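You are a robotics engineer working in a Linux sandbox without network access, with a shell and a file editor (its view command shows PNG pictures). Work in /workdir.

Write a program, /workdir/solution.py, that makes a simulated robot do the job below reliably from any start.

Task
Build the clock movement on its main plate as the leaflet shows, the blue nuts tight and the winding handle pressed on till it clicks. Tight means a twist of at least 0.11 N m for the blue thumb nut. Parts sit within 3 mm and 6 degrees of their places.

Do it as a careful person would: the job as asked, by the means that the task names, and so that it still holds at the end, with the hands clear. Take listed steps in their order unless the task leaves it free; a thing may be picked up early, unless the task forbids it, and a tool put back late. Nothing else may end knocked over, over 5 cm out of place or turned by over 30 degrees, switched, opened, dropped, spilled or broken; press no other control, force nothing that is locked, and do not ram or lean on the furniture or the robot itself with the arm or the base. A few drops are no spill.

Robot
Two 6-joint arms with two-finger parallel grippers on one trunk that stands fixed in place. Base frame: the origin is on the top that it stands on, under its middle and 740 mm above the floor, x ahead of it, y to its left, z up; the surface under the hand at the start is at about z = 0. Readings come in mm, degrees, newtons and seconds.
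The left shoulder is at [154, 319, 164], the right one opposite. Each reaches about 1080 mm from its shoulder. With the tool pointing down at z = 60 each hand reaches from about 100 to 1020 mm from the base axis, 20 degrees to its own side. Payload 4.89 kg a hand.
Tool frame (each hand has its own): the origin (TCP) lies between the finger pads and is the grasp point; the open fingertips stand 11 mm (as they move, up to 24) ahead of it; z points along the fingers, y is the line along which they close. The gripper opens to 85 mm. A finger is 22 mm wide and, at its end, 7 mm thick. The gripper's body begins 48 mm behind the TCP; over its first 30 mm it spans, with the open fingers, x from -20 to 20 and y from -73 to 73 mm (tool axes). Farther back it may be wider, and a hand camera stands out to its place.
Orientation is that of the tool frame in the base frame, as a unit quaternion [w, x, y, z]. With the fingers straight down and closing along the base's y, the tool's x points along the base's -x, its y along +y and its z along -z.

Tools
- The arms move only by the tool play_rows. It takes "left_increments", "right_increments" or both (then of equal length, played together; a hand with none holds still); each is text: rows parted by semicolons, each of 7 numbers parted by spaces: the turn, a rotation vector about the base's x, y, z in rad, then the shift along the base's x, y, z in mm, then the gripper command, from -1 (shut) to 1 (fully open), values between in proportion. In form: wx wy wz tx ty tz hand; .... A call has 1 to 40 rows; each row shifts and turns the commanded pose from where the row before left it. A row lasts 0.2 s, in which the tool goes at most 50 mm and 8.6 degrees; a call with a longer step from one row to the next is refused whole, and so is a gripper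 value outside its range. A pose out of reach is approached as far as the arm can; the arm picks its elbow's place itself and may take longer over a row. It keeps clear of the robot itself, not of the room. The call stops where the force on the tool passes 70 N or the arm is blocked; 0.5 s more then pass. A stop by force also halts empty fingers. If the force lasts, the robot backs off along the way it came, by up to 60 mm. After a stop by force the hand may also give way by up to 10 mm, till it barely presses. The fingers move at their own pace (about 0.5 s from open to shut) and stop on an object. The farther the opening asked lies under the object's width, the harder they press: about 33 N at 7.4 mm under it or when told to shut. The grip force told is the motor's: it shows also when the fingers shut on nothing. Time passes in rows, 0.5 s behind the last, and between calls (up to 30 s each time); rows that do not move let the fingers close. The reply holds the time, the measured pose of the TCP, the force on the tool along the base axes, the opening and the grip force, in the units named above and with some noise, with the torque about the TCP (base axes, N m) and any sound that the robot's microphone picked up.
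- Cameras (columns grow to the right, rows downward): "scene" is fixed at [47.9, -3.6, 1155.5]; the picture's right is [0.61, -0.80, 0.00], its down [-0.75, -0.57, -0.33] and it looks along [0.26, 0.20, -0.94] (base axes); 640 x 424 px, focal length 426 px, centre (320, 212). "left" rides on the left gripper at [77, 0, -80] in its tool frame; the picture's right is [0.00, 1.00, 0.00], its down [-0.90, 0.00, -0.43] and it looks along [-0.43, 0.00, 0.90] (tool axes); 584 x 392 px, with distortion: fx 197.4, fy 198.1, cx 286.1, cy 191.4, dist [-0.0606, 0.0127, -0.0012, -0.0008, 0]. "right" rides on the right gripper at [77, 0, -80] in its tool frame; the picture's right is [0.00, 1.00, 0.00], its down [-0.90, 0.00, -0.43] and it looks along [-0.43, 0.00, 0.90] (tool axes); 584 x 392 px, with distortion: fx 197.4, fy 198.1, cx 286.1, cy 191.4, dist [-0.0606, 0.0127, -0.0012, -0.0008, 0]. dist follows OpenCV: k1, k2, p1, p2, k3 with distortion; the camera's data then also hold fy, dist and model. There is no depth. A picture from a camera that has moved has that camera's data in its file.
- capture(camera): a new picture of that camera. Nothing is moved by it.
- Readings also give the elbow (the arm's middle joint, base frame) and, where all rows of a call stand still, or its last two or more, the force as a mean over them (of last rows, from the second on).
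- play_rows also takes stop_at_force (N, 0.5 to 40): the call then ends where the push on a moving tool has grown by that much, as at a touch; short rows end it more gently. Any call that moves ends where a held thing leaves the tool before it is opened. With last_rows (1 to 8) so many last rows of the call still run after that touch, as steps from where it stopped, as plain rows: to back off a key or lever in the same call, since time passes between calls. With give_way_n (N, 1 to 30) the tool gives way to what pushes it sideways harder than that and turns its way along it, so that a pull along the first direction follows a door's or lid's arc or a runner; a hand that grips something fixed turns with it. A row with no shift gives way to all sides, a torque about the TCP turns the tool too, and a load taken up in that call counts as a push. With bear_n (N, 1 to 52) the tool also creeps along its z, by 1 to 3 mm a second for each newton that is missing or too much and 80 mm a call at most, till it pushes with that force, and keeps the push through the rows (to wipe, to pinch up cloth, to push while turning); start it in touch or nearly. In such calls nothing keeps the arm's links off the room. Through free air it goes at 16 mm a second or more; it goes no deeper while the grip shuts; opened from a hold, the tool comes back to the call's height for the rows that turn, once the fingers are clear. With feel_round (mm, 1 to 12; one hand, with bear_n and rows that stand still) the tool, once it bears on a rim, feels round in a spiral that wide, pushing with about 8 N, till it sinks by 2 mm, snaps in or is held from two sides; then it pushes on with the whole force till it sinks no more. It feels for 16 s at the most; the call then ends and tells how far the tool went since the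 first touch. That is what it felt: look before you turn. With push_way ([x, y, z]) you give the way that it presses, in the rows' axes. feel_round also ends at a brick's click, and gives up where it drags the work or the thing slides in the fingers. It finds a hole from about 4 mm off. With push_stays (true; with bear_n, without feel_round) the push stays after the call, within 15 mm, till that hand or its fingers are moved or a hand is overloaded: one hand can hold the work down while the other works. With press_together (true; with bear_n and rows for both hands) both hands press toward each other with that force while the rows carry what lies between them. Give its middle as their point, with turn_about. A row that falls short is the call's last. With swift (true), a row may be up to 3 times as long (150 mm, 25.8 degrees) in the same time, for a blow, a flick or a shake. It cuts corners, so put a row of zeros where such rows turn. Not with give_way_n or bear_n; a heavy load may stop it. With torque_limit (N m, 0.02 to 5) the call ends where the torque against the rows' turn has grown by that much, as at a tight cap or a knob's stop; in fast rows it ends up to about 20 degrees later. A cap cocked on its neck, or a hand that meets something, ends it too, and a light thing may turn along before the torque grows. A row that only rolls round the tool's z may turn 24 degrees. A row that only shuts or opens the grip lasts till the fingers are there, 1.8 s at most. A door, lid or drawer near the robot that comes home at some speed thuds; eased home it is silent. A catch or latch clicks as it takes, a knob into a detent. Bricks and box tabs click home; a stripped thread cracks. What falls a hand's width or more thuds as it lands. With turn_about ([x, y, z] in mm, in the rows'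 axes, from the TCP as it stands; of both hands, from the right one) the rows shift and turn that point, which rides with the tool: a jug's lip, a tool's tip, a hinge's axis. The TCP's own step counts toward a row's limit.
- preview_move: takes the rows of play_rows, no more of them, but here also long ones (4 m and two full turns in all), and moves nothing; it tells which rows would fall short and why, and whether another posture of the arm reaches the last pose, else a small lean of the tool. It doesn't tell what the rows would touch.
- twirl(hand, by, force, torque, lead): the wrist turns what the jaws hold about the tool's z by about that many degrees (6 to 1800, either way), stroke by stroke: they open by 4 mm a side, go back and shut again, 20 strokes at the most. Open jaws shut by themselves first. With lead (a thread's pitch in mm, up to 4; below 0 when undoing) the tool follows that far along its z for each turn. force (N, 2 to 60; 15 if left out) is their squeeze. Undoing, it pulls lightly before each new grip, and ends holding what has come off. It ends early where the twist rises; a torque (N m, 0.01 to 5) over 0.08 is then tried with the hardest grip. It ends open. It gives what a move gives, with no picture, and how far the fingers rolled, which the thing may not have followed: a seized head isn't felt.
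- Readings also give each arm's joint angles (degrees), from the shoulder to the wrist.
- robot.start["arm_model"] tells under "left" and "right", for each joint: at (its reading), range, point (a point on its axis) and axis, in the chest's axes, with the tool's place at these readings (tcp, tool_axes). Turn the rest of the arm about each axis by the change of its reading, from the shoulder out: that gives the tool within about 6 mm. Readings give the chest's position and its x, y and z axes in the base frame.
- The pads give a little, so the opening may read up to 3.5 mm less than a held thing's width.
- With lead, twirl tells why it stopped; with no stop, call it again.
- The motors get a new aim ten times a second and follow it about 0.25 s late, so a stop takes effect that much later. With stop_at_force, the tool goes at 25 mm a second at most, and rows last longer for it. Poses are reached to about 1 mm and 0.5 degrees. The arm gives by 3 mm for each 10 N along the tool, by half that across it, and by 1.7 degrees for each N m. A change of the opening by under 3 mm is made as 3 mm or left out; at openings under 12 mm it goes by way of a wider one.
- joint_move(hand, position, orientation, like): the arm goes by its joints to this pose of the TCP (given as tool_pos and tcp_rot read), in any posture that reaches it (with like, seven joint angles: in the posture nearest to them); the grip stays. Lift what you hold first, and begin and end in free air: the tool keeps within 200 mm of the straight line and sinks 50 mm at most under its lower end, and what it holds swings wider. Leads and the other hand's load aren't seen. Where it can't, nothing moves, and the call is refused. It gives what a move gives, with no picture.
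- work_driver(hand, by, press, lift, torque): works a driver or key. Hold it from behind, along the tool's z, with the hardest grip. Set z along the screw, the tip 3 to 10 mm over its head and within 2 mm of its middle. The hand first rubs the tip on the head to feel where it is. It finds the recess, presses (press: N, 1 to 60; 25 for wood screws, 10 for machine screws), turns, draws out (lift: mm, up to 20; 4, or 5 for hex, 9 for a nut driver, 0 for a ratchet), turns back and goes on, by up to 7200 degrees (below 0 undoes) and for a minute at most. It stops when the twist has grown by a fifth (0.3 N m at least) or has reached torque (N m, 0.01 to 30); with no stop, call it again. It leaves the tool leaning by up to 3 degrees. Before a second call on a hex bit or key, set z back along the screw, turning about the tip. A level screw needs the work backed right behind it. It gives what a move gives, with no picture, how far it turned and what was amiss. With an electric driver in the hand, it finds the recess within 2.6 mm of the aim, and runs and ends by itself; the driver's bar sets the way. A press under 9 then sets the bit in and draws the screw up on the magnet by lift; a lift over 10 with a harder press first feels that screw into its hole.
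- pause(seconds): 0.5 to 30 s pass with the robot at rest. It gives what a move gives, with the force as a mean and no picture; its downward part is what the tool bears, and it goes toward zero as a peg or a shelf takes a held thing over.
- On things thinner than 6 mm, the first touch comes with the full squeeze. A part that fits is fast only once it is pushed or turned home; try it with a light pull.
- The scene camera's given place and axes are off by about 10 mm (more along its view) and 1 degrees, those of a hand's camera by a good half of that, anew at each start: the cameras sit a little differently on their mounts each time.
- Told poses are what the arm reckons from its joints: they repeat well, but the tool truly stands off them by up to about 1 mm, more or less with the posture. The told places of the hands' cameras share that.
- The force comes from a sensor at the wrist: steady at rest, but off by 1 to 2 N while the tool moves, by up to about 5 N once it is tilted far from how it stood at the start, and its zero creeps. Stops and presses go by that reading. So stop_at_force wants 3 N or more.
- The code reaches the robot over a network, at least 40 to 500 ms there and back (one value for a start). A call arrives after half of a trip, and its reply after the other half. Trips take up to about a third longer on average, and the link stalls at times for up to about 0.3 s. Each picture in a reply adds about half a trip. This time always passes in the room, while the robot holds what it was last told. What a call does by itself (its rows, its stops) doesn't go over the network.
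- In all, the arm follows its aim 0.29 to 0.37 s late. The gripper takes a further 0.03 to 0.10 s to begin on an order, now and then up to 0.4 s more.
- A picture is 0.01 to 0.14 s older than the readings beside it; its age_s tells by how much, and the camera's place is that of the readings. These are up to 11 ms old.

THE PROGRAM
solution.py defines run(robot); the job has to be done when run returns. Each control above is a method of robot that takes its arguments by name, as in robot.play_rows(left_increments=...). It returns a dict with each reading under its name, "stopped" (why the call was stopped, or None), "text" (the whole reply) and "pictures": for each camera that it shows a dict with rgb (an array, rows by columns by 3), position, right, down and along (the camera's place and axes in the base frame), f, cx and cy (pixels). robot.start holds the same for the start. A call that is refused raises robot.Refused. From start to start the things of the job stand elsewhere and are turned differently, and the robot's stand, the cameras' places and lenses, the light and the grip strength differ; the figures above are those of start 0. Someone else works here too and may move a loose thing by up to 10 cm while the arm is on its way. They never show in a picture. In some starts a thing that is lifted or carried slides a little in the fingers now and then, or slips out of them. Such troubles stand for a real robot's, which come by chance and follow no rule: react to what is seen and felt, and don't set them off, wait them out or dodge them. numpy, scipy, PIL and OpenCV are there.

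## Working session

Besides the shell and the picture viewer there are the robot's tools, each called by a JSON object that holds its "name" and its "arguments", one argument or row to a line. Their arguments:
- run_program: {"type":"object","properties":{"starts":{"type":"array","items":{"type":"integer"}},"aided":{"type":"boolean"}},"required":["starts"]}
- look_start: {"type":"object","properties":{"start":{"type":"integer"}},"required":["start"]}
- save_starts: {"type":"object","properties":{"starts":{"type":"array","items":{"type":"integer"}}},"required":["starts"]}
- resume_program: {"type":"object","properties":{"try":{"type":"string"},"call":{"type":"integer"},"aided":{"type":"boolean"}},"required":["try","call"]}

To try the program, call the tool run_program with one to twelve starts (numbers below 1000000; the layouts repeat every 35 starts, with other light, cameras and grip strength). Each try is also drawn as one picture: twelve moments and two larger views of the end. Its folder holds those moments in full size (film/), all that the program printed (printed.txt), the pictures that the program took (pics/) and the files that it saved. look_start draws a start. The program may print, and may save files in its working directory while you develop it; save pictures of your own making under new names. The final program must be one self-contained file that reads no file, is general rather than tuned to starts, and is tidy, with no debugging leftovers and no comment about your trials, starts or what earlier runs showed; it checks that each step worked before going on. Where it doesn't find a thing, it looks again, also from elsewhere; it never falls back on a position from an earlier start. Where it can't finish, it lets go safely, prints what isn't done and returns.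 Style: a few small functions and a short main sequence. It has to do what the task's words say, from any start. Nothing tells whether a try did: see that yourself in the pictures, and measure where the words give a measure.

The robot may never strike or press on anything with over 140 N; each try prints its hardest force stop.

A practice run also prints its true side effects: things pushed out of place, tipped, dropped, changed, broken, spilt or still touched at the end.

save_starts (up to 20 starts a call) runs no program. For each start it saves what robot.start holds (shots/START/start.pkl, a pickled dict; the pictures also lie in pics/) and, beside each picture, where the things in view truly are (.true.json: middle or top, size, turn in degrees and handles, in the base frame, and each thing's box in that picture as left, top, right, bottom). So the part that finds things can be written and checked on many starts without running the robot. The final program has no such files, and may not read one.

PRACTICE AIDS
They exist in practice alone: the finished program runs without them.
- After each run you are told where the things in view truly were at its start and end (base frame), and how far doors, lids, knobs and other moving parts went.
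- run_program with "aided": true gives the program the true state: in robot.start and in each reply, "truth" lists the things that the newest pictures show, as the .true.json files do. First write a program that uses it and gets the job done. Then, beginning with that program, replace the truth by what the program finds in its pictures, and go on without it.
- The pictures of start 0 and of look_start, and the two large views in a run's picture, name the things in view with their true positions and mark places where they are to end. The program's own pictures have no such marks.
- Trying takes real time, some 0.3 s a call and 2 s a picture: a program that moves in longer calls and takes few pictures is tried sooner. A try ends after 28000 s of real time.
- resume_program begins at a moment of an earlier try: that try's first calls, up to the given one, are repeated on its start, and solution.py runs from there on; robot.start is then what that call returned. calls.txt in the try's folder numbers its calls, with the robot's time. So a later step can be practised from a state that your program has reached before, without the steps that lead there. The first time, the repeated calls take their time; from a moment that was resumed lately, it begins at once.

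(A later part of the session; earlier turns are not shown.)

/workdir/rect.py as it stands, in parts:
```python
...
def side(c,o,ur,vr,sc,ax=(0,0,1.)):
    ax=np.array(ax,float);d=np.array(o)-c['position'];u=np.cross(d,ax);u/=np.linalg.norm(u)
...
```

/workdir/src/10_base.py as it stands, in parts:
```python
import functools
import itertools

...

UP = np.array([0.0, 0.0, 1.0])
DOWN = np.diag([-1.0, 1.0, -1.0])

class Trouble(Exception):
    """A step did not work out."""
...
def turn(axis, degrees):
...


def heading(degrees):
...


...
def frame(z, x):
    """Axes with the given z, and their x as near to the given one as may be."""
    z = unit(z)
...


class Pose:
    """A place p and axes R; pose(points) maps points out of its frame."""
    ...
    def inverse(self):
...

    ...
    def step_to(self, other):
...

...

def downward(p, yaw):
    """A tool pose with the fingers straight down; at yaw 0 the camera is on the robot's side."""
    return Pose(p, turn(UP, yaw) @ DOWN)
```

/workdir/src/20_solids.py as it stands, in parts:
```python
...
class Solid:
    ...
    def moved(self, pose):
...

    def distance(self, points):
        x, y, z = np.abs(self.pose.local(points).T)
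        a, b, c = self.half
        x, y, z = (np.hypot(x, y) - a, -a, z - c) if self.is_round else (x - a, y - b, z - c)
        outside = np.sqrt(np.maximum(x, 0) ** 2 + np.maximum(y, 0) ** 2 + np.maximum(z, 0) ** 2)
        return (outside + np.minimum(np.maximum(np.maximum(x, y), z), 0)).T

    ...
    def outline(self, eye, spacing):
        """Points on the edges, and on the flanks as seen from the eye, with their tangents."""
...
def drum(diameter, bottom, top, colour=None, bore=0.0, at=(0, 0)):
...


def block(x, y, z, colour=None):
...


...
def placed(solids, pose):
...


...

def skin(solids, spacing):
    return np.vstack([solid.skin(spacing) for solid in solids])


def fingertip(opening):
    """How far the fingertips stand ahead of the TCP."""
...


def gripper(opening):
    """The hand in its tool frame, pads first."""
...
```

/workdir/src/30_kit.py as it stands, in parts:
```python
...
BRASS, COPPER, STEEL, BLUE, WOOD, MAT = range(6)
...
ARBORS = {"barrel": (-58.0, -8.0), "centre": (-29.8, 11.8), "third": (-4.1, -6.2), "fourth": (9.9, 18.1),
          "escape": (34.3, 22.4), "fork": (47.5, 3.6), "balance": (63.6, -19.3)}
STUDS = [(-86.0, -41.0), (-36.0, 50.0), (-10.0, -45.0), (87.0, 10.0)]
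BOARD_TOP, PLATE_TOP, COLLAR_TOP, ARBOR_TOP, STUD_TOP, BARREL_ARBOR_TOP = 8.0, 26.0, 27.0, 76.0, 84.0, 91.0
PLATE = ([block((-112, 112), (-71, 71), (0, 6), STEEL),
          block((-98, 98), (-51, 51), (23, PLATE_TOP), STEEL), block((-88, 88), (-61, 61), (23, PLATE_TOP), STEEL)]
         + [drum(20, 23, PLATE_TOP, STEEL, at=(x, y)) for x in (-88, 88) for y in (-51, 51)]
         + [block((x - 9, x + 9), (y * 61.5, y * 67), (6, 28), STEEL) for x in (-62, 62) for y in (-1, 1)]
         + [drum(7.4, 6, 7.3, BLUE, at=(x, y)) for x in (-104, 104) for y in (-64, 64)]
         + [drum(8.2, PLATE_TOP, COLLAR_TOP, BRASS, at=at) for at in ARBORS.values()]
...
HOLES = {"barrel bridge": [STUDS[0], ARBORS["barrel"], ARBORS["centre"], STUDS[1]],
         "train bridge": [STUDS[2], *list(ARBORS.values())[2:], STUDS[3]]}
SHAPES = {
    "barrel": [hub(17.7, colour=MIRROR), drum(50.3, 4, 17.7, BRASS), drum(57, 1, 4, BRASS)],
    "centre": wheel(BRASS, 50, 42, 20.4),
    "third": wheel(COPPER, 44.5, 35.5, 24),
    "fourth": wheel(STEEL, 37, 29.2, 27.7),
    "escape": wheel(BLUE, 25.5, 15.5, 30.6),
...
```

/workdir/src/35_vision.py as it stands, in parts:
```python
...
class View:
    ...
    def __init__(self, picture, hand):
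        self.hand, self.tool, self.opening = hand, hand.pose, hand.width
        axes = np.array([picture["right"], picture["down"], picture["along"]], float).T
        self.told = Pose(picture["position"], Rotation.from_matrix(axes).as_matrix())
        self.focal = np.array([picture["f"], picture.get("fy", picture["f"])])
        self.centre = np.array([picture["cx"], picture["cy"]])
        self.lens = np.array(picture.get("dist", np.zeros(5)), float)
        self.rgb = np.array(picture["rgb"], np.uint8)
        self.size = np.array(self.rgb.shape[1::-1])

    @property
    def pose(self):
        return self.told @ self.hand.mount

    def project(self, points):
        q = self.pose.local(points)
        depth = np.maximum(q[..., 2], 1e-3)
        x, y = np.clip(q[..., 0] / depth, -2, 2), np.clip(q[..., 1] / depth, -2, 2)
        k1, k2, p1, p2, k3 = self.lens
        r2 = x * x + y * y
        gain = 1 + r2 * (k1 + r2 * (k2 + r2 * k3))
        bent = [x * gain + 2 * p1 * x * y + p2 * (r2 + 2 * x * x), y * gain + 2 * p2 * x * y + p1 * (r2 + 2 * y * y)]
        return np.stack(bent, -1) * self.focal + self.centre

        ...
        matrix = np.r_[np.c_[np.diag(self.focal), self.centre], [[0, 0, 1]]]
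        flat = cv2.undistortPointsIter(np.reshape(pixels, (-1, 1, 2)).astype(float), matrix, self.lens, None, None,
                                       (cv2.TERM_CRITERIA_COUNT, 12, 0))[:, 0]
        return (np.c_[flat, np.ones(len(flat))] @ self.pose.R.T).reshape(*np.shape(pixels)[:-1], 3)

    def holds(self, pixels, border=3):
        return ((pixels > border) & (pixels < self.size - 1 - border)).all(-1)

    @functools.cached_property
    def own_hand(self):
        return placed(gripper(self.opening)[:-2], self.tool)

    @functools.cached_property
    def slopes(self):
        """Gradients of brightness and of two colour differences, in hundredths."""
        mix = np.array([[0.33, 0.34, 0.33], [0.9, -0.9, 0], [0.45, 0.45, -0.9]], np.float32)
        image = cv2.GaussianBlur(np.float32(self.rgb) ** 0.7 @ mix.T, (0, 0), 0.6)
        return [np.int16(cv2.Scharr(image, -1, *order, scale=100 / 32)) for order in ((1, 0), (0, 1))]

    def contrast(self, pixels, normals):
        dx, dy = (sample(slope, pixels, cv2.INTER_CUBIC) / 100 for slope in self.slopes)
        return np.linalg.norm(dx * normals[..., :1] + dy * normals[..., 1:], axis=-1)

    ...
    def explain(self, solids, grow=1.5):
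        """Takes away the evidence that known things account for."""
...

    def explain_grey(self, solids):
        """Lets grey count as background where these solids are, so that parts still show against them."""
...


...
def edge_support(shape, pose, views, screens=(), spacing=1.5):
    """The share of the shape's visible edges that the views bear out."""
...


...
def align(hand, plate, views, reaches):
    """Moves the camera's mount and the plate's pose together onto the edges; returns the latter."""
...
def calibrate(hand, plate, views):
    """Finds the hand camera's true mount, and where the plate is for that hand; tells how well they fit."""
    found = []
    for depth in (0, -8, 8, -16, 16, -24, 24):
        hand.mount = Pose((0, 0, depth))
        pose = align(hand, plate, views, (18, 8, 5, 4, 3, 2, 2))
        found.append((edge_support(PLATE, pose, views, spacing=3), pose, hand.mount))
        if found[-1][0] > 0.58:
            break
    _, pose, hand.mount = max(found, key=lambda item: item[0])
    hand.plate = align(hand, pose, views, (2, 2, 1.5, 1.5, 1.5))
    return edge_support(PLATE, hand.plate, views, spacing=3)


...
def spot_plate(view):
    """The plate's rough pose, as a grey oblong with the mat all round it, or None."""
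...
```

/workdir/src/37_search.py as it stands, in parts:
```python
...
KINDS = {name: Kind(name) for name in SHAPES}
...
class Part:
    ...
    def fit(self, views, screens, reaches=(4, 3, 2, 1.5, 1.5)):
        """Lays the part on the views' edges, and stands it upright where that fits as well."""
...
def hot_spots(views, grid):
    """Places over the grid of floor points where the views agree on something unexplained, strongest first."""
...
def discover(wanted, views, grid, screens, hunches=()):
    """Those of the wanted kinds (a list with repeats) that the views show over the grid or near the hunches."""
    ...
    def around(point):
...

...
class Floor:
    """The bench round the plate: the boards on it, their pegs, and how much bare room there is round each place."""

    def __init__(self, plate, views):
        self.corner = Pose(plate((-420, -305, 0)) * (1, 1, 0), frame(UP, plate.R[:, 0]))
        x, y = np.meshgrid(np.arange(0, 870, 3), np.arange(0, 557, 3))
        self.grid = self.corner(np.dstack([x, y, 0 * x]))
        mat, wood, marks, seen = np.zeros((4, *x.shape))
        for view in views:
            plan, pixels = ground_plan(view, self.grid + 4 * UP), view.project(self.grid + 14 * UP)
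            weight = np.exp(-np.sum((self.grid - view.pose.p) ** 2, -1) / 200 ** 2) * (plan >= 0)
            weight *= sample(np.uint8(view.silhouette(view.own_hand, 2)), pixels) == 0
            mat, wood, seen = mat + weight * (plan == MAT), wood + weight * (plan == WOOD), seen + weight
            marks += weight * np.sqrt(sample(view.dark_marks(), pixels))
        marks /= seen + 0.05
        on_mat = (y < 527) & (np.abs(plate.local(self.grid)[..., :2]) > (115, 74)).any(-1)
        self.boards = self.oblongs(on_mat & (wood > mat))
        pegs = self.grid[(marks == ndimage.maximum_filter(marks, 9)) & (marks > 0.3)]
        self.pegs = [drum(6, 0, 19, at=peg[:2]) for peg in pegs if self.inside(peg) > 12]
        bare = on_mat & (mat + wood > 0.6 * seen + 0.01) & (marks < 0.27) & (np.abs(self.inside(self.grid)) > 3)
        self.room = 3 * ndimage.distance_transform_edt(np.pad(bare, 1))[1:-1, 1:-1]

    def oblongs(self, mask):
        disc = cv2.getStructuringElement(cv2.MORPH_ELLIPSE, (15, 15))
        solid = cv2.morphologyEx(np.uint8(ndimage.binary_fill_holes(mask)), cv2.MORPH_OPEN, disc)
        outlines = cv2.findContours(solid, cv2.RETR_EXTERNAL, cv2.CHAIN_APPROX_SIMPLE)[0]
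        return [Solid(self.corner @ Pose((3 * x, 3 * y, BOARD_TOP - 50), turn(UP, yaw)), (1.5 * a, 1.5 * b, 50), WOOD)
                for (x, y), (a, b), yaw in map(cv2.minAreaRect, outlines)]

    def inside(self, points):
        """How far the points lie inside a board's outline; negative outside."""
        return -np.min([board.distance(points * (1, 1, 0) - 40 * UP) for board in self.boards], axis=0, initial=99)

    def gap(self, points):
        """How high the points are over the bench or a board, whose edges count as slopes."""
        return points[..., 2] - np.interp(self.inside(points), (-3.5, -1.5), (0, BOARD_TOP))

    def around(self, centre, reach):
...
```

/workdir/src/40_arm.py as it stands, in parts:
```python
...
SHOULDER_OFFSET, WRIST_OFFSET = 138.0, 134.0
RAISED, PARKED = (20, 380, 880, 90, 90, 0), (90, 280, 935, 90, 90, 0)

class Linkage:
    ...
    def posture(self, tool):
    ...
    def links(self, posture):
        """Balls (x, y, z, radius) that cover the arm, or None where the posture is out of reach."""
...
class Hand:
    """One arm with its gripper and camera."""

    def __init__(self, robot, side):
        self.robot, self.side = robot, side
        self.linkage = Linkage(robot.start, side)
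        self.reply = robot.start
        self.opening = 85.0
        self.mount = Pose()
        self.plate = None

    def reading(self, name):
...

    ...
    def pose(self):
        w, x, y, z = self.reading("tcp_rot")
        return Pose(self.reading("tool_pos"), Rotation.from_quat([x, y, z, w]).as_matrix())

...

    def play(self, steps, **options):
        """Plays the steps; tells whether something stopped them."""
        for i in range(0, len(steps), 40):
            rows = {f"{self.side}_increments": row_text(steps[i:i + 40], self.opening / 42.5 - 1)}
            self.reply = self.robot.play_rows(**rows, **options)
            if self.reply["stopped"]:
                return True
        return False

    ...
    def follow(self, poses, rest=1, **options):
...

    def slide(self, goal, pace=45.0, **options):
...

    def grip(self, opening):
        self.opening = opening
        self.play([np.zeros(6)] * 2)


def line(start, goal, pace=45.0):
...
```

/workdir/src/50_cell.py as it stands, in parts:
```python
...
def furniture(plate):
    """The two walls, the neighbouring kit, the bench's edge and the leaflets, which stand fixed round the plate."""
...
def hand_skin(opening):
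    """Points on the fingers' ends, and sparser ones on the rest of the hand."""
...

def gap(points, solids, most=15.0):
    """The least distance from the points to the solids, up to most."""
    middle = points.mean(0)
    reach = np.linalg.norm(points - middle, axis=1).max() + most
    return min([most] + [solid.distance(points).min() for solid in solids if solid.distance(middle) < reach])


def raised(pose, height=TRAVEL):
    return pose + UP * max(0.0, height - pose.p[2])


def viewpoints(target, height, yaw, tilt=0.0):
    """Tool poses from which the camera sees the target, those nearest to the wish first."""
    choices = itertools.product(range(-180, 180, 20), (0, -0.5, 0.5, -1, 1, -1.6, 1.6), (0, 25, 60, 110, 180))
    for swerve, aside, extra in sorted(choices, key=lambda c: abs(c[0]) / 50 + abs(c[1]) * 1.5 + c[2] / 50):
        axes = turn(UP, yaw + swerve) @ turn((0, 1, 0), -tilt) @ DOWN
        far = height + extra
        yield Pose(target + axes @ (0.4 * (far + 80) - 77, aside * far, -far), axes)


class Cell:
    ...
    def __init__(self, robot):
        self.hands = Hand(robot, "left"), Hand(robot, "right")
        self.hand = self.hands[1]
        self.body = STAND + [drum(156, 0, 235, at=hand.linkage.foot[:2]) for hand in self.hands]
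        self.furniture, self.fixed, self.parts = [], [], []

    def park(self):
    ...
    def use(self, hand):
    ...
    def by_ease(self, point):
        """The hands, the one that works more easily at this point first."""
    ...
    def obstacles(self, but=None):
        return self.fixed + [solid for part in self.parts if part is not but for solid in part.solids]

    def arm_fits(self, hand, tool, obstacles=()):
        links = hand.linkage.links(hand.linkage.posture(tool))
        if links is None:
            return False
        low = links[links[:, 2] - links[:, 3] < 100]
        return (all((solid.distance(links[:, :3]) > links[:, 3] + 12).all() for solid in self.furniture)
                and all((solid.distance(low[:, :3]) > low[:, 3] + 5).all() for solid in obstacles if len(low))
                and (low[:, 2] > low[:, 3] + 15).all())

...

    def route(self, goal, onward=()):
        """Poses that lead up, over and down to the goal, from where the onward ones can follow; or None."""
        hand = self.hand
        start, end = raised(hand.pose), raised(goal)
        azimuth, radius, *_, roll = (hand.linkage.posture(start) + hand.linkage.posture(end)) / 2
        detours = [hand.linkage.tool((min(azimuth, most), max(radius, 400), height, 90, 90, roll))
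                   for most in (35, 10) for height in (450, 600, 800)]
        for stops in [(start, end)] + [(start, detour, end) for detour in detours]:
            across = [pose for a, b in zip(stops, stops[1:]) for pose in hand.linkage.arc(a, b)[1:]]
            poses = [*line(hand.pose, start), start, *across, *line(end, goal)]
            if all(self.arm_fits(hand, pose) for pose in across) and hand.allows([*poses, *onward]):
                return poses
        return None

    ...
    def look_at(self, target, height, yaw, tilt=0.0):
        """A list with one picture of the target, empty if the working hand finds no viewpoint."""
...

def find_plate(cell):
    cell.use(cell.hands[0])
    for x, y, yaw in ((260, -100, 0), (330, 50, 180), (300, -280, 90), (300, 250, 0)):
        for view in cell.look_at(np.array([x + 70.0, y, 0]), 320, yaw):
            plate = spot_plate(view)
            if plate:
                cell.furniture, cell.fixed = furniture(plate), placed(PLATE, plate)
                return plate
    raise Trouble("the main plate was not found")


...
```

View /workdir/v/m.png

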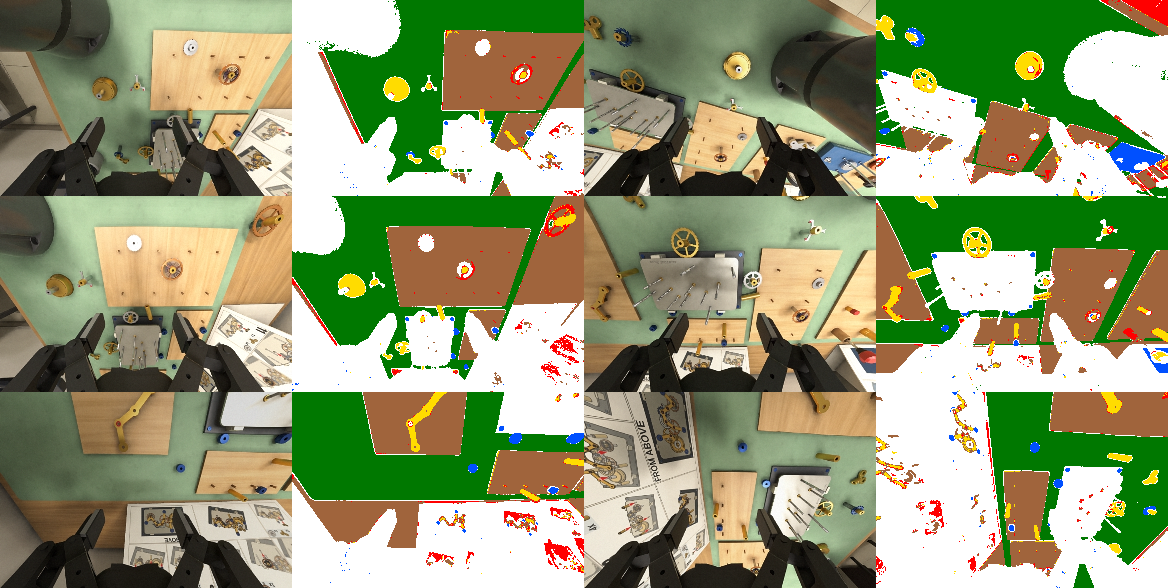

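```bash
cd /workdir && python3 - <<'P'
s=open('src/20_solids.py').read()
s=s.replace('''    def distance(self, points):
        x, y, z = np.abs''','''    @functools.cached_property
    def bounds(self):
        reach = np.abs(self.pose.R) @ self.half
        return np.r_[self.pose.p - reach, self.pose.p + reach]

    def distance(self, points):
        x, y, z = np.abs''')
s=s.replace('''def skin(solids, spacing):''','''def nearby(solids, points, reach):
    """The solids that may be within reach of one of the points."""
    bounds = np.reshape([solid.bounds for solid in solids], (-1, 6))
    close = (bounds[:, :3] < points.max(0) + reach) & (bounds[:, 3:] > points.min(0) - reach)
    return list(itertools.compress(solids, close.all(1)))


def gap(points, solids, most=15.0):
    """The least distance from the points to the solids, up to most."""
    return min([most] + [solid.distance(points).min() for solid in nearby(solids, points, most)])


def skin(solids, spacing):''')
open('src/20_solids.py','w').write(s)

s=open('src/10_base.py').read()
s=s.replace("import functools\n","import collections\nimport functools\nimport heapq\n")
s=s.replace("UP = np.array([0.0, 0.0, 1.0])\n","AHEAD, ASIDE, UP = np.eye(3)\n")
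s=s.replace('''def downward(p, yaw):
    """A tool pose with the fingers straight down; at yaw 0 the camera is on the robot's side."""
    return Pose(p, turn(UP, yaw) @ DOWN)
''','''@functools.cache
def downward(yaw, lean=0):
    """Tool axes with the fingers down, leaning about the line along which they close."""
    return turn(UP, yaw) @ turn(ASIDE, lean) @ DOWN
''')
open('src/10_base.py','w').write(s)

s=open('src/30_kit.py').read()
s+='''

def seat_at(place, height, yaw=0):
    return Pose((*place, height), turn(UP, yaw))


# The leaflet's steps: each part, its seat on the plate, and the height at which it meets its pin.
STEPS = ([("barrel", seat_at(ARBORS["barrel"], 28), BARREL_ARBOR_TOP)]
         + [(name, seat_at(ARBORS[name], 28, 125 if name == "fork" else 0), ARBOR_TOP) for name in list(ARBORS)[1:]]
         + [("pillar", seat_at(stud, PLATE_TOP), STUD_TOP) for stud in STUDS]
         + [("barrel bridge", seat_at((0, 0), 70), BARREL_ARBOR_TOP), ("train bridge", seat_at((0, 0), 70), STUD_TOP)]
         + [("nut", seat_at(stud, 74), STUD_TOP) for stud in STUDS]
         + [("ratchet", seat_at(ARBORS["barrel"], 74), BARREL_ARBOR_TOP),
            ("handle", seat_at(ARBORS["barrel"], 85), BARREL_ARBOR_TOP)])
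'''
s=s.replace('''

def seat_at(place''','''


def seat_at(place''').replace("\n\n\n\ndef seat_at","\n\n\ndef seat_at")
open('src/30_kit.py','w').write(s)

s=open('src/35_vision.py').read()
s=s.replace("self.hand, self.tool, self.opening = hand, hand.pose, hand.width","self.hand, self.fingers = hand, placed(gripper(hand.width)[:-2], hand.pose + -hand.offset)")
s=s.replace("        return self.told @ self.hand.mount\n","        return self.told @ self.hand.mount + self.hand.offset\n")
s=s.replace('''    @functools.cached_property
    def own_hand(self):
        return placed(gripper(self.opening)[:-2], self.tool)
''','''    @property
    def own_hand(self):
        return placed(self.fingers, Pose(self.hand.offset))
''')
s=s.replace('''    """Finds the hand camera's true mount, and where the plate is for that hand; tells how well they fit."""''','''    """Finds the hand camera's true mount; returns the plate's pose as that hand sees it."""''')
s=s.replace('''    hand.plate = align(hand, pose, views, (2, 2, 1.5, 1.5, 1.5))
    return edge_support(PLATE, hand.plate, views, spacing=3)
''','''    return align(hand, pose, views, (2, 2, 1.5, 1.5, 1.5))
''')
open('src/35_vision.py','w').write(s)

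s=open('src/37_search.py').read()
old=s[s.index("    def oblongs(self"):s.index("    def inside(self")]
new='''    def oblongs(self, mask):
        """A block for each large patch of the mask."""
        mask, disc = np.uint8(ndimage.binary_fill_holes(mask)), cv2.getStructuringElement(cv2.MORPH_ELLIPSE, (13, 13))
        patches, count = ndimage.label(cv2.morphologyEx(mask, cv2.MORPH_OPEN, disc))
        blocks = []
        for k in range(count):
            points = self.grid[mask & cv2.dilate(np.uint8(patches == k + 1), np.ones((7, 7))) > 0]
            spans = {yaw: np.percentile(points @ turn(UP, yaw), (2, 98), axis=0) for yaw in np.arange(0, 90, 0.5)}
            yaw = min(spans, key=lambda yaw: np.prod((spans[yaw][1] - spans[yaw][0])[:2]))
            x, y, _ = (spans[yaw].mean(0) + (spans[yaw] - spans[yaw].mean(0)) / 0.96).T
            blocks.append(block(x, y, (-100, BOARD_TOP)).moved(Pose(R=turn(UP, yaw))))
        return blocks

'''
s=s.replace(old,new)
s=s.replace("def __init__(self, plate, views):\n        self.corner","def __init__(self, plate, views):\n        self.corner")
s=s.replace("-np.min([board.distance(points * (1, 1, 0) - 40 * UP) for board in self.boards], axis=0, initial=99)","-np.min([board.distance(points * (1, 1, 0) - 46 * UP) for board in self.boards], axis=0, initial=99)")
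open('src/37_search.py','w').write(s)

s=open('src/40_arm.py').read()
s=s.replace('''        self.mount = Pose()
        self.plate = None
''','''        self.mount, self.offset = Pose(), np.zeros(3)
''')
s=s.replace('''    """One arm with its gripper and camera."""''','''    """One arm with its gripper and camera. The offset brings its readings into line with the other arm's."""''')
s=s.replace('''return Pose(self.reading("tool_pos"), Rotation''','''return Pose(self.reading("tool_pos") + self.offset, Rotation''')
s=s.replace('''    def play(self, steps, **options):''','''    @property
    def push(self):
        """The upward force on the tool."""
        return float(self.reading("ft_force")[2])

    def play(self, steps, **options):''')
s=s.replace('''    def grip(self, opening):
        self.opening = opening
        self.play([np.zeros(6)] * 2)
''','''    def settle(self, goal):
        """Corrects the pose till the readings agree with the goal."""
        for _ in range(5):
            if self.slide(goal, 10, rest=2):
                raise Trouble(f"the hand was stopped: {self.reply['stopped']}")
            error = self.pose.step_to(goal)
            if np.linalg.norm(error[:2]) < 0.35 and abs(error[2]) < 1 and np.linalg.norm(error[3:]) < 0.005:
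                return

    def lower(self, goal, slowly=7.0, force=4.0):
        """Goes down to the goal, the last stretch slowly. At a touch it stops and eases off; tells whether it did."""
        free, near = self.push, goal + UP * min(slowly, max(0.0, self.pose.p[2] - goal.p[2]))
        if not self.follow(line(self.pose, near, 4) + line(near, goal, 1)[1:], rest=2, stop_at_force=force):
            return False
        for _ in range(4):
            if self.push - free > 1.5:
                self.play([np.r_[0, 0, 0.2 + 0.25 * (self.push - free), 0, 0, 0], *STILL])
        return True

    def grip(self, opening):
        self.opening = opening
        self.play(STILL)
''')
s=s.replace("RAISED, PARKED =","STILL = [np.zeros(6)] * 2\nRAISED, PARKED =")
open('src/40_arm.py','w').write(s)

s=open('src/50_cell.py').read()
old=s[s.index("def gap(points"):s.index("def raised(")]
s=s.replace(old,'')
s=s.replace("axes = turn(UP, yaw + swerve) @ turn((0, 1, 0), -tilt) @ DOWN","axes = downward(yaw + swerve, -tilt)")
s=s.replace('''        self.furniture, self.fixed, self.parts = [], [], []
''','''        self.plate = self.floor = None
        self.furniture, self.main_plate = [], []
        self.parts, self.built, self.failures = [], [], []

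    def set_plate(self, plate):
        self.plate, self.furniture, self.main_plate = plate, furniture(plate), placed(PLATE, plate)
''')
s=s.replace('''        return self.fixed + [solid for part in self.parts if part is not but for solid in part.solids]
''','''        parts = [solid for part in self.parts + self.built if part is not but for solid in part.solids]
        return self.main_plate + parts + (self.floor.pegs if self.floor else [])
''')
old=s[s.index("        low = links[links"):s.index("    def route(")]
new='''        centres, radii = links[:, :3], links[:, 3]
        return (all((solid.distance(centres) > radii + 12).all() for solid in self.furniture)
                and all((solid.distance(centres) > radii + 5).all() for solid in nearby(obstacles, centres, 60))
                and (centres[:, 2] > radii + 15).all())

    def clearance(self, hand, tool, opening, obstacles, rises=(0,)):
        """How far the hand stays from everything at this pose and so far above it; negative where it cannot be."""
        fingers, rest = (tool(points) for points in hand_skin(round(opening)))
        if rest[:, 2].min() < 13 or not self.arm_fits(hand, tool, obstacles):
            return -1.0
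        return min(gap(np.vstack([fingers + rise * UP for rise in rises]), obstacles), gap(rest, obstacles, 19) - 4,
                   gap(np.vstack([fingers, rest]), self.furniture + self.body, 23) - 8)

'''
s=s.replace(old,new)
s=s[:s.index("def find_plate(cell)")].rstrip()+"\n"
open('src/50_cell.py','w').write(s)
P
cat > src/55_survey.py <<'P'
# ---------------------------------------------------------------- looking round


def find_plate(cell):
    for x, y, yaw in ((260, -100, 0), (330, 50, 180), (300, -280, 90), (300, 250, 0)):
        for view in cell.look_at(np.array([x + 70.0, y, 0]), 320, yaw):
            plate = spot_plate(view)
            if plate:
                return plate
    raise Trouble("the main plate was not found")


def measure_plate(cell):
    """Calibrates the working hand's camera on the plate; returns the plate's pose for that hand, and the pictures."""
    views = []
    for height in (100, 125, 80):
        for x, y, yaw, tilt in ((-45, 0, -80, 0), (0, 0, -30, 25), (45, 10, 0, 0), (-45, -10, 30, 0),
                                (45, 0, 80, 0), (0, 0, 120, 25), (0, 0, 170, 0)):
            views += cell.look_at(cell.plate((x, y, PLATE_TOP)), height, yaw, tilt)
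        if len(views) > 3:
            plate = calibrate(cell.hand, cell.plate, views)
            if edge_support(PLATE, plate, views, spacing=3) > 0.45:
                return plate, views
    raise Trouble(f"the {cell.hand.side} camera could not be set on the main plate")


def bench_views(cell, variant=0):
    """Pictures of those stretches of the bench that lie handier for the working hand than for the other."""
    views = []
    for row, y in enumerate((-170, 10, 180)):
        for column, x in enumerate((-330, -200, -70, 70, 240)[::1 if row % 2 else -1]):
            target = cell.plate((x + 40 * variant, y, 0))
            if cell.by_ease(target)[0] is cell.hand:
                views += cell.look_at(target, 140, (0, 90, 170, -90)[(column + 2 * row + variant) % 4])
    return views


def missing(cell):
    """The kinds, with repeats, that are neither built in nor known to lie anywhere."""
    known = collections.Counter(part.kind for part in cell.parts + cell.built)
    return list((collections.Counter(KINDS[name] for name, *_ in STEPS) - known).elements())


def take_stock(cell, views, grid, doubted=()):
    """Looks for the doubted parts and the missing ones in the views, and brings the list of parts up to date."""
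    cell.parts = [part for part in cell.parts if part not in doubted]
    known = [solid for part in cell.parts + cell.built for solid in part.solids]
    grey = [solid for solid in cell.main_plate if solid.colour == STEEL]
    coloured = [solid for solid in cell.main_plate if solid.colour != STEEL]
    for view in views:
        view.explain_grey(grey + cell.furniture[-2:])
        view.explain(coloured + view.own_hand + cell.furniture[:-2] + cell.body, 2.5)
        view.explain(known)
    found = discover(missing(cell), views, grid, cell.main_plate[1:3] + cell.body, doubted)
    cell.parts += found
    return found


def inspect(cell, place, height=65, yaws=(-110, 0, 110)):
    """Takes a close look round the place; returns the parts found there afresh."""
    views = [view for yaw in yaws for view in cell.look_at(place, height, yaw)]
    doubted = [part for part in cell.parts if np.linalg.norm((part.middle - place)[:2]) < 45]
    return take_stock(cell, views, cell.floor.around(place, 150), doubted) if len(views) > 1 else []


def follow_up(cell, views, count):
    """While parts are missing, looks closely at what the views show but nothing explains."""
    looked = []
    for spot in hot_spots(views, cell.floor.grid) if missing(cell) else ():
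        if missing(cell) and len(looked) < count and all(np.linalg.norm(spot - other) > 50 for other in looked):
            cell.use(cell.by_ease(spot)[0])
            inspect(cell, spot)
            looked.append(spot)


def survey(cell):
    """Finds the plate, sets both cameras on it, and finds the boards and the parts."""
    left, right = cell.hands
    cell.use(left)
    cell.set_plate(find_plate(cell))
    plate, views = measure_plate(cell)
    cell.set_plate(plate)
    views += bench_views(cell)
    cell.use(right)
    plate, more = measure_plate(cell)
    right.offset = cell.plate.p - plate.p
    views += more + bench_views(cell)
    cell.floor = Floor(cell.plate, views)
    take_stock(cell, views, cell.floor.grid)
    cell.floor.pegs = [peg for peg in cell.floor.pegs
                       if all(distance(part.solids, peg.pose.p + 5 * UP) > 12 for part in cell.parts)]
    follow_up(cell, views, 5)


def locate(cell, kind, last_seen):
    """The loose parts of this kind. If none is known, it looks round where one last was, then all over the bench."""
    for variant in (None, 1, -1):
        if any(part.kind is kind for part in cell.parts):
            break
        if variant:
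            views = []
            for hand in sorted(cell.hands, key=lambda hand: hand is not cell.hand):
                cell.use(hand)
                views += bench_views(cell, variant)
            take_stock(cell, views, cell.floor.grid, cell.parts)
            follow_up(cell, views, 8)
        elif last_seen is not None:
            inspect(cell, last_seen * (1, 1, 0), 150, (-135, -45, 45, 135))
    return [part for part in cell.parts if part.kind is kind]
P
cat > src/60_plan.py <<'P'
# ---------------------------------------------------------------- choosing a grip

MOST_SLANT, HOVER, RISES = 60, 50.0, (0, 8, 18, 32)


class Hold:
    """A stretch of a part, along the z of place, across which the pads may close; spins are the ways they may."""

    def __init__(self, name, width, bottom, top, cost=0.0, spins=(), place=Pose()):
        self.width, self.bottom, self.top, self.cost, self.spins, self.place = width, bottom, top, cost, spins, place
        self.guards = placed(SHAPES[name] + ([drum(41, 31.2, 33.4)] if name == "fork" else []), place.inverse())

    @functools.cache
    def layouts(self, spin, lean):
        """Places of the fingertips at which the pads cover the stretch and miss the rest of the part, with costs."""
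        axes, length = downward(spin, lean), self.top - self.bottom
        x, z = np.meshgrid(np.arange(-12, 12.1, 1.5), np.arange(self.bottom - 14, self.top + 14, 0.5))
        tips = np.outer(x, heading(spin)) + np.outer(z, UP)
        x, _, z = ((np.outer(np.linspace(self.bottom, self.top, 40), UP) - tips[:, None]) @ axes).T
        covered = np.clip(np.minimum(11 - np.abs(x), -z) / 2.5, 0, 1) * (z > -35)
        share = np.minimum(covered.mean(0) * length / min(length, 10), 1)
        costs = 1.5 / (share + 1e-6) - 1.5 + ((0.02 * np.abs(x) - 0.01 * z) * covered).sum(0) / (covered.sum(0) + 1e-6)
        tips, costs = tips[share > 0.25], costs[share > 0.25]
        pad = block((-11, 11), (0, 0), (-37, 0)).outline(UP, 2)[0]
        pads = np.unique(np.vstack([pad + side * (self.width / 2 + 0.7) * ASIDE for side in (-1, 1)]), axis=0)
        free = distance(self.guards, tips[:, None] + pads @ axes.T).min(1) > 0.65
        return tips[free], costs[free]


def drum_holds(name, *costs):
    return [Hold(name, 2 * solid.half[0], *solid.bounds[2::3], cost) for solid, cost in zip(SHAPES[name], costs)]


def bar_hold(name, link, cost=0.0, width=10):
    a, b = (np.array([*hole, 0]) for hole in HOLES[name][link:link + 2])
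    return Hold(name, width, 0, 4, cost, (0, 180), Pose((a + b) / 2, frame(UP, b - a)))


HOLDS = {**{name: drum_holds(name, 0, 2.5, 1.5) for name in ("centre", "third", "fourth", "escape")},
         "barrel": drum_holds("barrel", 0, 2), "fork": drum_holds("fork", 0, 1.5),
         "balance": drum_holds("balance", 2, 0, 1.5), "ratchet": drum_holds("ratchet", 0, 2),
         "pillar": drum_holds("pillar", 0), "nut": drum_holds("nut", 0),
         "handle": [Hold("handle", 3, 15.7, 22, 0, (0, 180)), Hold("handle", 39, 25.4, 27.4, 1, (-90, 90))],
         "barrel bridge": [bar_hold("barrel bridge", link, cost) for link, cost in ((1, 0), (0, 2), (2, 2))],
         "train bridge": [bar_hold("train bridge", 0), bar_hold("train bridge", 5, 0.5)]}
# How each kind may be put down: its tilts, with costs.
RESTS = collections.defaultdict(lambda: {0: 0, 72: 4, -72: 4}, nut={0: 0, 90: 4, -90: 4}, handle={0: 0, 98: 4, -98: 4},
                                pillar={0: 0, 180: 0, -180: 0, 90: 4, -90: 4}, **{name: {0: 0} for name in HOLES})

Grip = collections.namedtuple("Grip", "tool width opening lean")
Plan = collections.namedtuple("Plan", "cost hand part grip goal is_seat")


def cheapest(options, work_out):
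    """Yields (cost, result) in order, for options (first cost, ...); work_out gives the rest only where needed."""
    queue = [(option[0], i, False, option[1:]) for i, option in enumerate(options)]
    heapq.heapify(queue)
    while queue:
        cost, i, is_done, item = heapq.heappop(queue)
        if is_done:
            yield cost, item
        else:
            extra, item = work_out(*item)
            if extra < np.inf:
                heapq.heappush(queue, (cost + extra, i, True, item))


class Planner:
    """Ways for one hand to take a part where it lies, and to bring it to its seat or to a better place."""

    def __init__(self, cell, hand, part):
        self.cell, self.hand, self.part = cell, hand, part
        self.obstacles, self.own, self.known = cell.obstacles(but=part), part.solids, {}

    def cost_at(self, tool, opening):
        """A cost for bringing the hand straight down to this pose; inf where it cannot get there."""
        key = (opening, *np.round(tool.p, 1), *np.round(tool.R[:, :2].ravel(), 2))
        if key not in self.known:
            least = self.cell.clearance(self.hand, tool, opening, self.obstacles, RISES)
            _, radius, _, _, lean, roll = self.hand.linkage.posture(tool)
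            failed = sum(hand is self.hand and np.linalg.norm(pose.step_to(tool) / np.repeat((15, 0.5), 3)) < 1
                         for hand, pose in self.cell.failures)
            strain = (roll / 180) ** 2 + ((lean - 90) / 55) ** 2 + ((radius - 540) / 380) ** 4
            self.known[key] = 4 / least + strain + 3 * failed if least > 0.6 else np.inf
        return self.known[key]

    def ways(self, leans):
        """Options (cost, hold, spin, lean, opening) whose fingers point down well enough and close about level."""
        for hold in HOLDS[self.part.kind.name]:
            axes = self.part.pose.R @ hold.place.R
            level = np.degrees(np.arctan2(axes[2, 1], axes[2, 0])) if self.part.pose.tilt > 1 else 0
            for spin, lean in itertools.product(hold.spins or level + np.arange(0, 360, 15), leans):
                _, slope, down = (axes @ downward(spin, lean))[2]
                slant = np.degrees(np.arccos(np.clip(-down, -1, 1)))
                if slant < MOST_SLANT and abs(slope) < 0.45:
                    for play, extra in ((10, 0), (6, 1.2)):
                        yield hold.cost + (slant / 45) ** 2 + 3 * abs(slope) + extra, hold, spin, lean, hold.width + play

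    @functools.cache
    def grip(self, hold, spin, lean, opening):
        """The cost of the best grip of this sort, and the grip."""
        tips, costs = hold.layouts(spin if hold.spins else 0, lean)
        tips, axes = tips if hold.spins else tips @ turn(UP, spin).T, downward(spin, lean)
        order = np.argsort(costs)
        ends = [(x, side * y, z) for x in (-11, 0, 11) for side in (-1, 1)
                for y, z in ((hold.width / 2, 0), (opening / 2 + 7, 0), (opening / 2 + 14, -5))]
        high = self.cell.floor.gap((self.part.pose @ hold.place)(tips[order, None] + ends @ axes.T)).min(1) > 0.7
        if not high.any():
            return np.inf, None
        best = order[high.argmax()]
        tool = hold.place @ Pose(tips[best] - fingertip(hold.width) * axes[:, 2], axes)
        fingers, rest = ((self.part.pose @ tool)(points) for points in hand_skin(round(opening)))
        if gap(np.vstack([rest] + [fingers + rise * UP for rise in range(0, 40, 5)]), self.own, 1) < 0.3:
            return np.inf, None
        return costs[best] + self.cost_at(self.part.pose @ tool, opening), Grip(tool, hold.width, opening, lean)

    def seatings(self, seat):
        """Plans that take the upright part straight to its seat, cheapest first."""
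        def work_out(hold, spin, lean, opening, yaw):
            cost, grip = self.grip(hold, spin, lean, opening)
            goal = seat @ Pose(R=turn(UP, yaw))
            return (cost + self.cost_at(goal @ grip.tool, grip.width + 6), (grip, goal)) if grip else (cost, None)

        kind = self.part.kind
        yaws = range(0, 360, 15) if kind.is_round else (0, 180) if kind.name == "handle" else (0,)
        ways = [way for way in self.ways([0]) if way[1].cost < 0.9 and self.part.is_upright]
        for cost, (grip, goal) in cheapest([(*way, yaw) for way in ways for yaw in yaws], work_out):
            yield Plan(cost, self.hand, self.part, grip, goal, True)

    def relays(self, spots):
        """Plans that put the part down on one of the spots, upright if that can be done; about cheapest first."""
        def work_out(*way):
            cost, grip = self.grip(*way[:-1])
            return cost, (grip, way[-1])

        options = [(cost + extra + ((lean + tilt) / 45) ** 2, hold, spin, lean, opening, lean + tilt)
                   for cost, hold, spin, lean, opening in self.ways(range(-170, 181, 10))
                   for tilt, extra in RESTS[self.part.kind.name].items() if abs(lean + tilt) < MOST_SLANT]
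        for cost, (grip, lean) in itertools.islice(cheapest(options, work_out), 30):
            for extra, goal in itertools.islice(self.set_downs(grip, lean, spots), 3):
                yield Plan(cost + extra, self.hand, self.part, grip, goal, False)

    def set_downs(self, grip, lean, spots):
        """Poses of the part on the spots with the tool leaning so, each with its cost, cheapest first."""
        def work_out(spot, yaw):
            axes = downward(yaw, lean) @ grip.tool.R.T
            bottom = (self.part.kind.skin @ axes[2]).min()
            goal = Pose(spot - (axes @ self.part.kind.middle) * (1, 1, 0) - bottom * UP, axes)
            if self.cell.floor.gap((goal @ grip.tool)(hand_skin(round(grip.width))[0])).min() < 0.6:
                return np.inf, None
            return self.cost_at(goal @ grip.tool, grip.width + 12), goal

        return cheapest([(cost, spot, yaw) for cost, spot in spots for yaw in range(0, 360, 30)], work_out)


def free_spots(cell, hand, part, fitters):
    """A few bare places (cost, place) for the part that this hand and one of the fitters reach, away from its own."""
    floor, kind = cell.floor, part.kind
    bare = floor.room > (55 if kind.is_flat else 31 if kind.name == "barrel" else 20)
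    places, room = floor.grid[bare][::3], floor.room[bare][::3]
    places[:, 2] = BOARD_TOP * (floor.inside(places) > 0)
    things = [solid for other in cell.parts for solid in other.solids] + cell.main_plate[:1] + cell.body
    clear = distance(things + cell.furniture, places + 20 * UP)
    reaches = {arm: np.linalg.norm((places - arm.linkage.foot)[:, :2], axis=1) for arm in cell.hands}
    strains = {arm: ((reach - 550) / 270) ** 4 for arm, reach in reaches.items()}
    costs = (30 / room + (70 / np.maximum(clear, 1)) ** 2 + np.linalg.norm(places - part.middle, axis=1) / 400
             + strains[hand] + np.min([strains[arm] for arm in fitters], axis=0))
    spots = []
    for i in np.argsort(costs):
        if len(spots) < 8 and clear[i] > kind.radius + 15 and all(np.linalg.norm(places[i] - p) > 45 for _, p in spots):
            spots.append((costs[i], places[i]))
    return spots


def plans(cell, hand, part, seat):
    """Ways for the hand to bring the part to the seat, or else nearer to that; only the latter if seat is None."""
    planner = Planner(cell, hand, part)
    if seat:
        yield from itertools.islice(planner.seatings(seat), 12)
    over = Pose((seat @ HOLDS[part.kind.name][0].place if seat else cell.plate).p + 40 * UP)
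    fitters = [arm for arm in cell.hands
               if sum(cell.arm_fits(arm, over @ Pose(R=downward(yaw))) for yaw in range(0, 360, 30)) > 5]
    yield from planner.relays(free_spots(cell, hand, part, fitters or cell.hands))


def best_plan(cell, parts, seat):
    """The best first plan for one of the parts with one of the hands, or None."""
    firsts = [plan for part in parts for hand in cell.hands for plan in itertools.islice(plans(cell, hand, part, seat), 1)]
    return min(firsts, key=lambda plan: plan.cost + 4 * (not plan.is_seat) + (plan.hand is not cell.hand), default=None)
P
./build.sh; python3 -c "import core"
```

```text
(no output)
```

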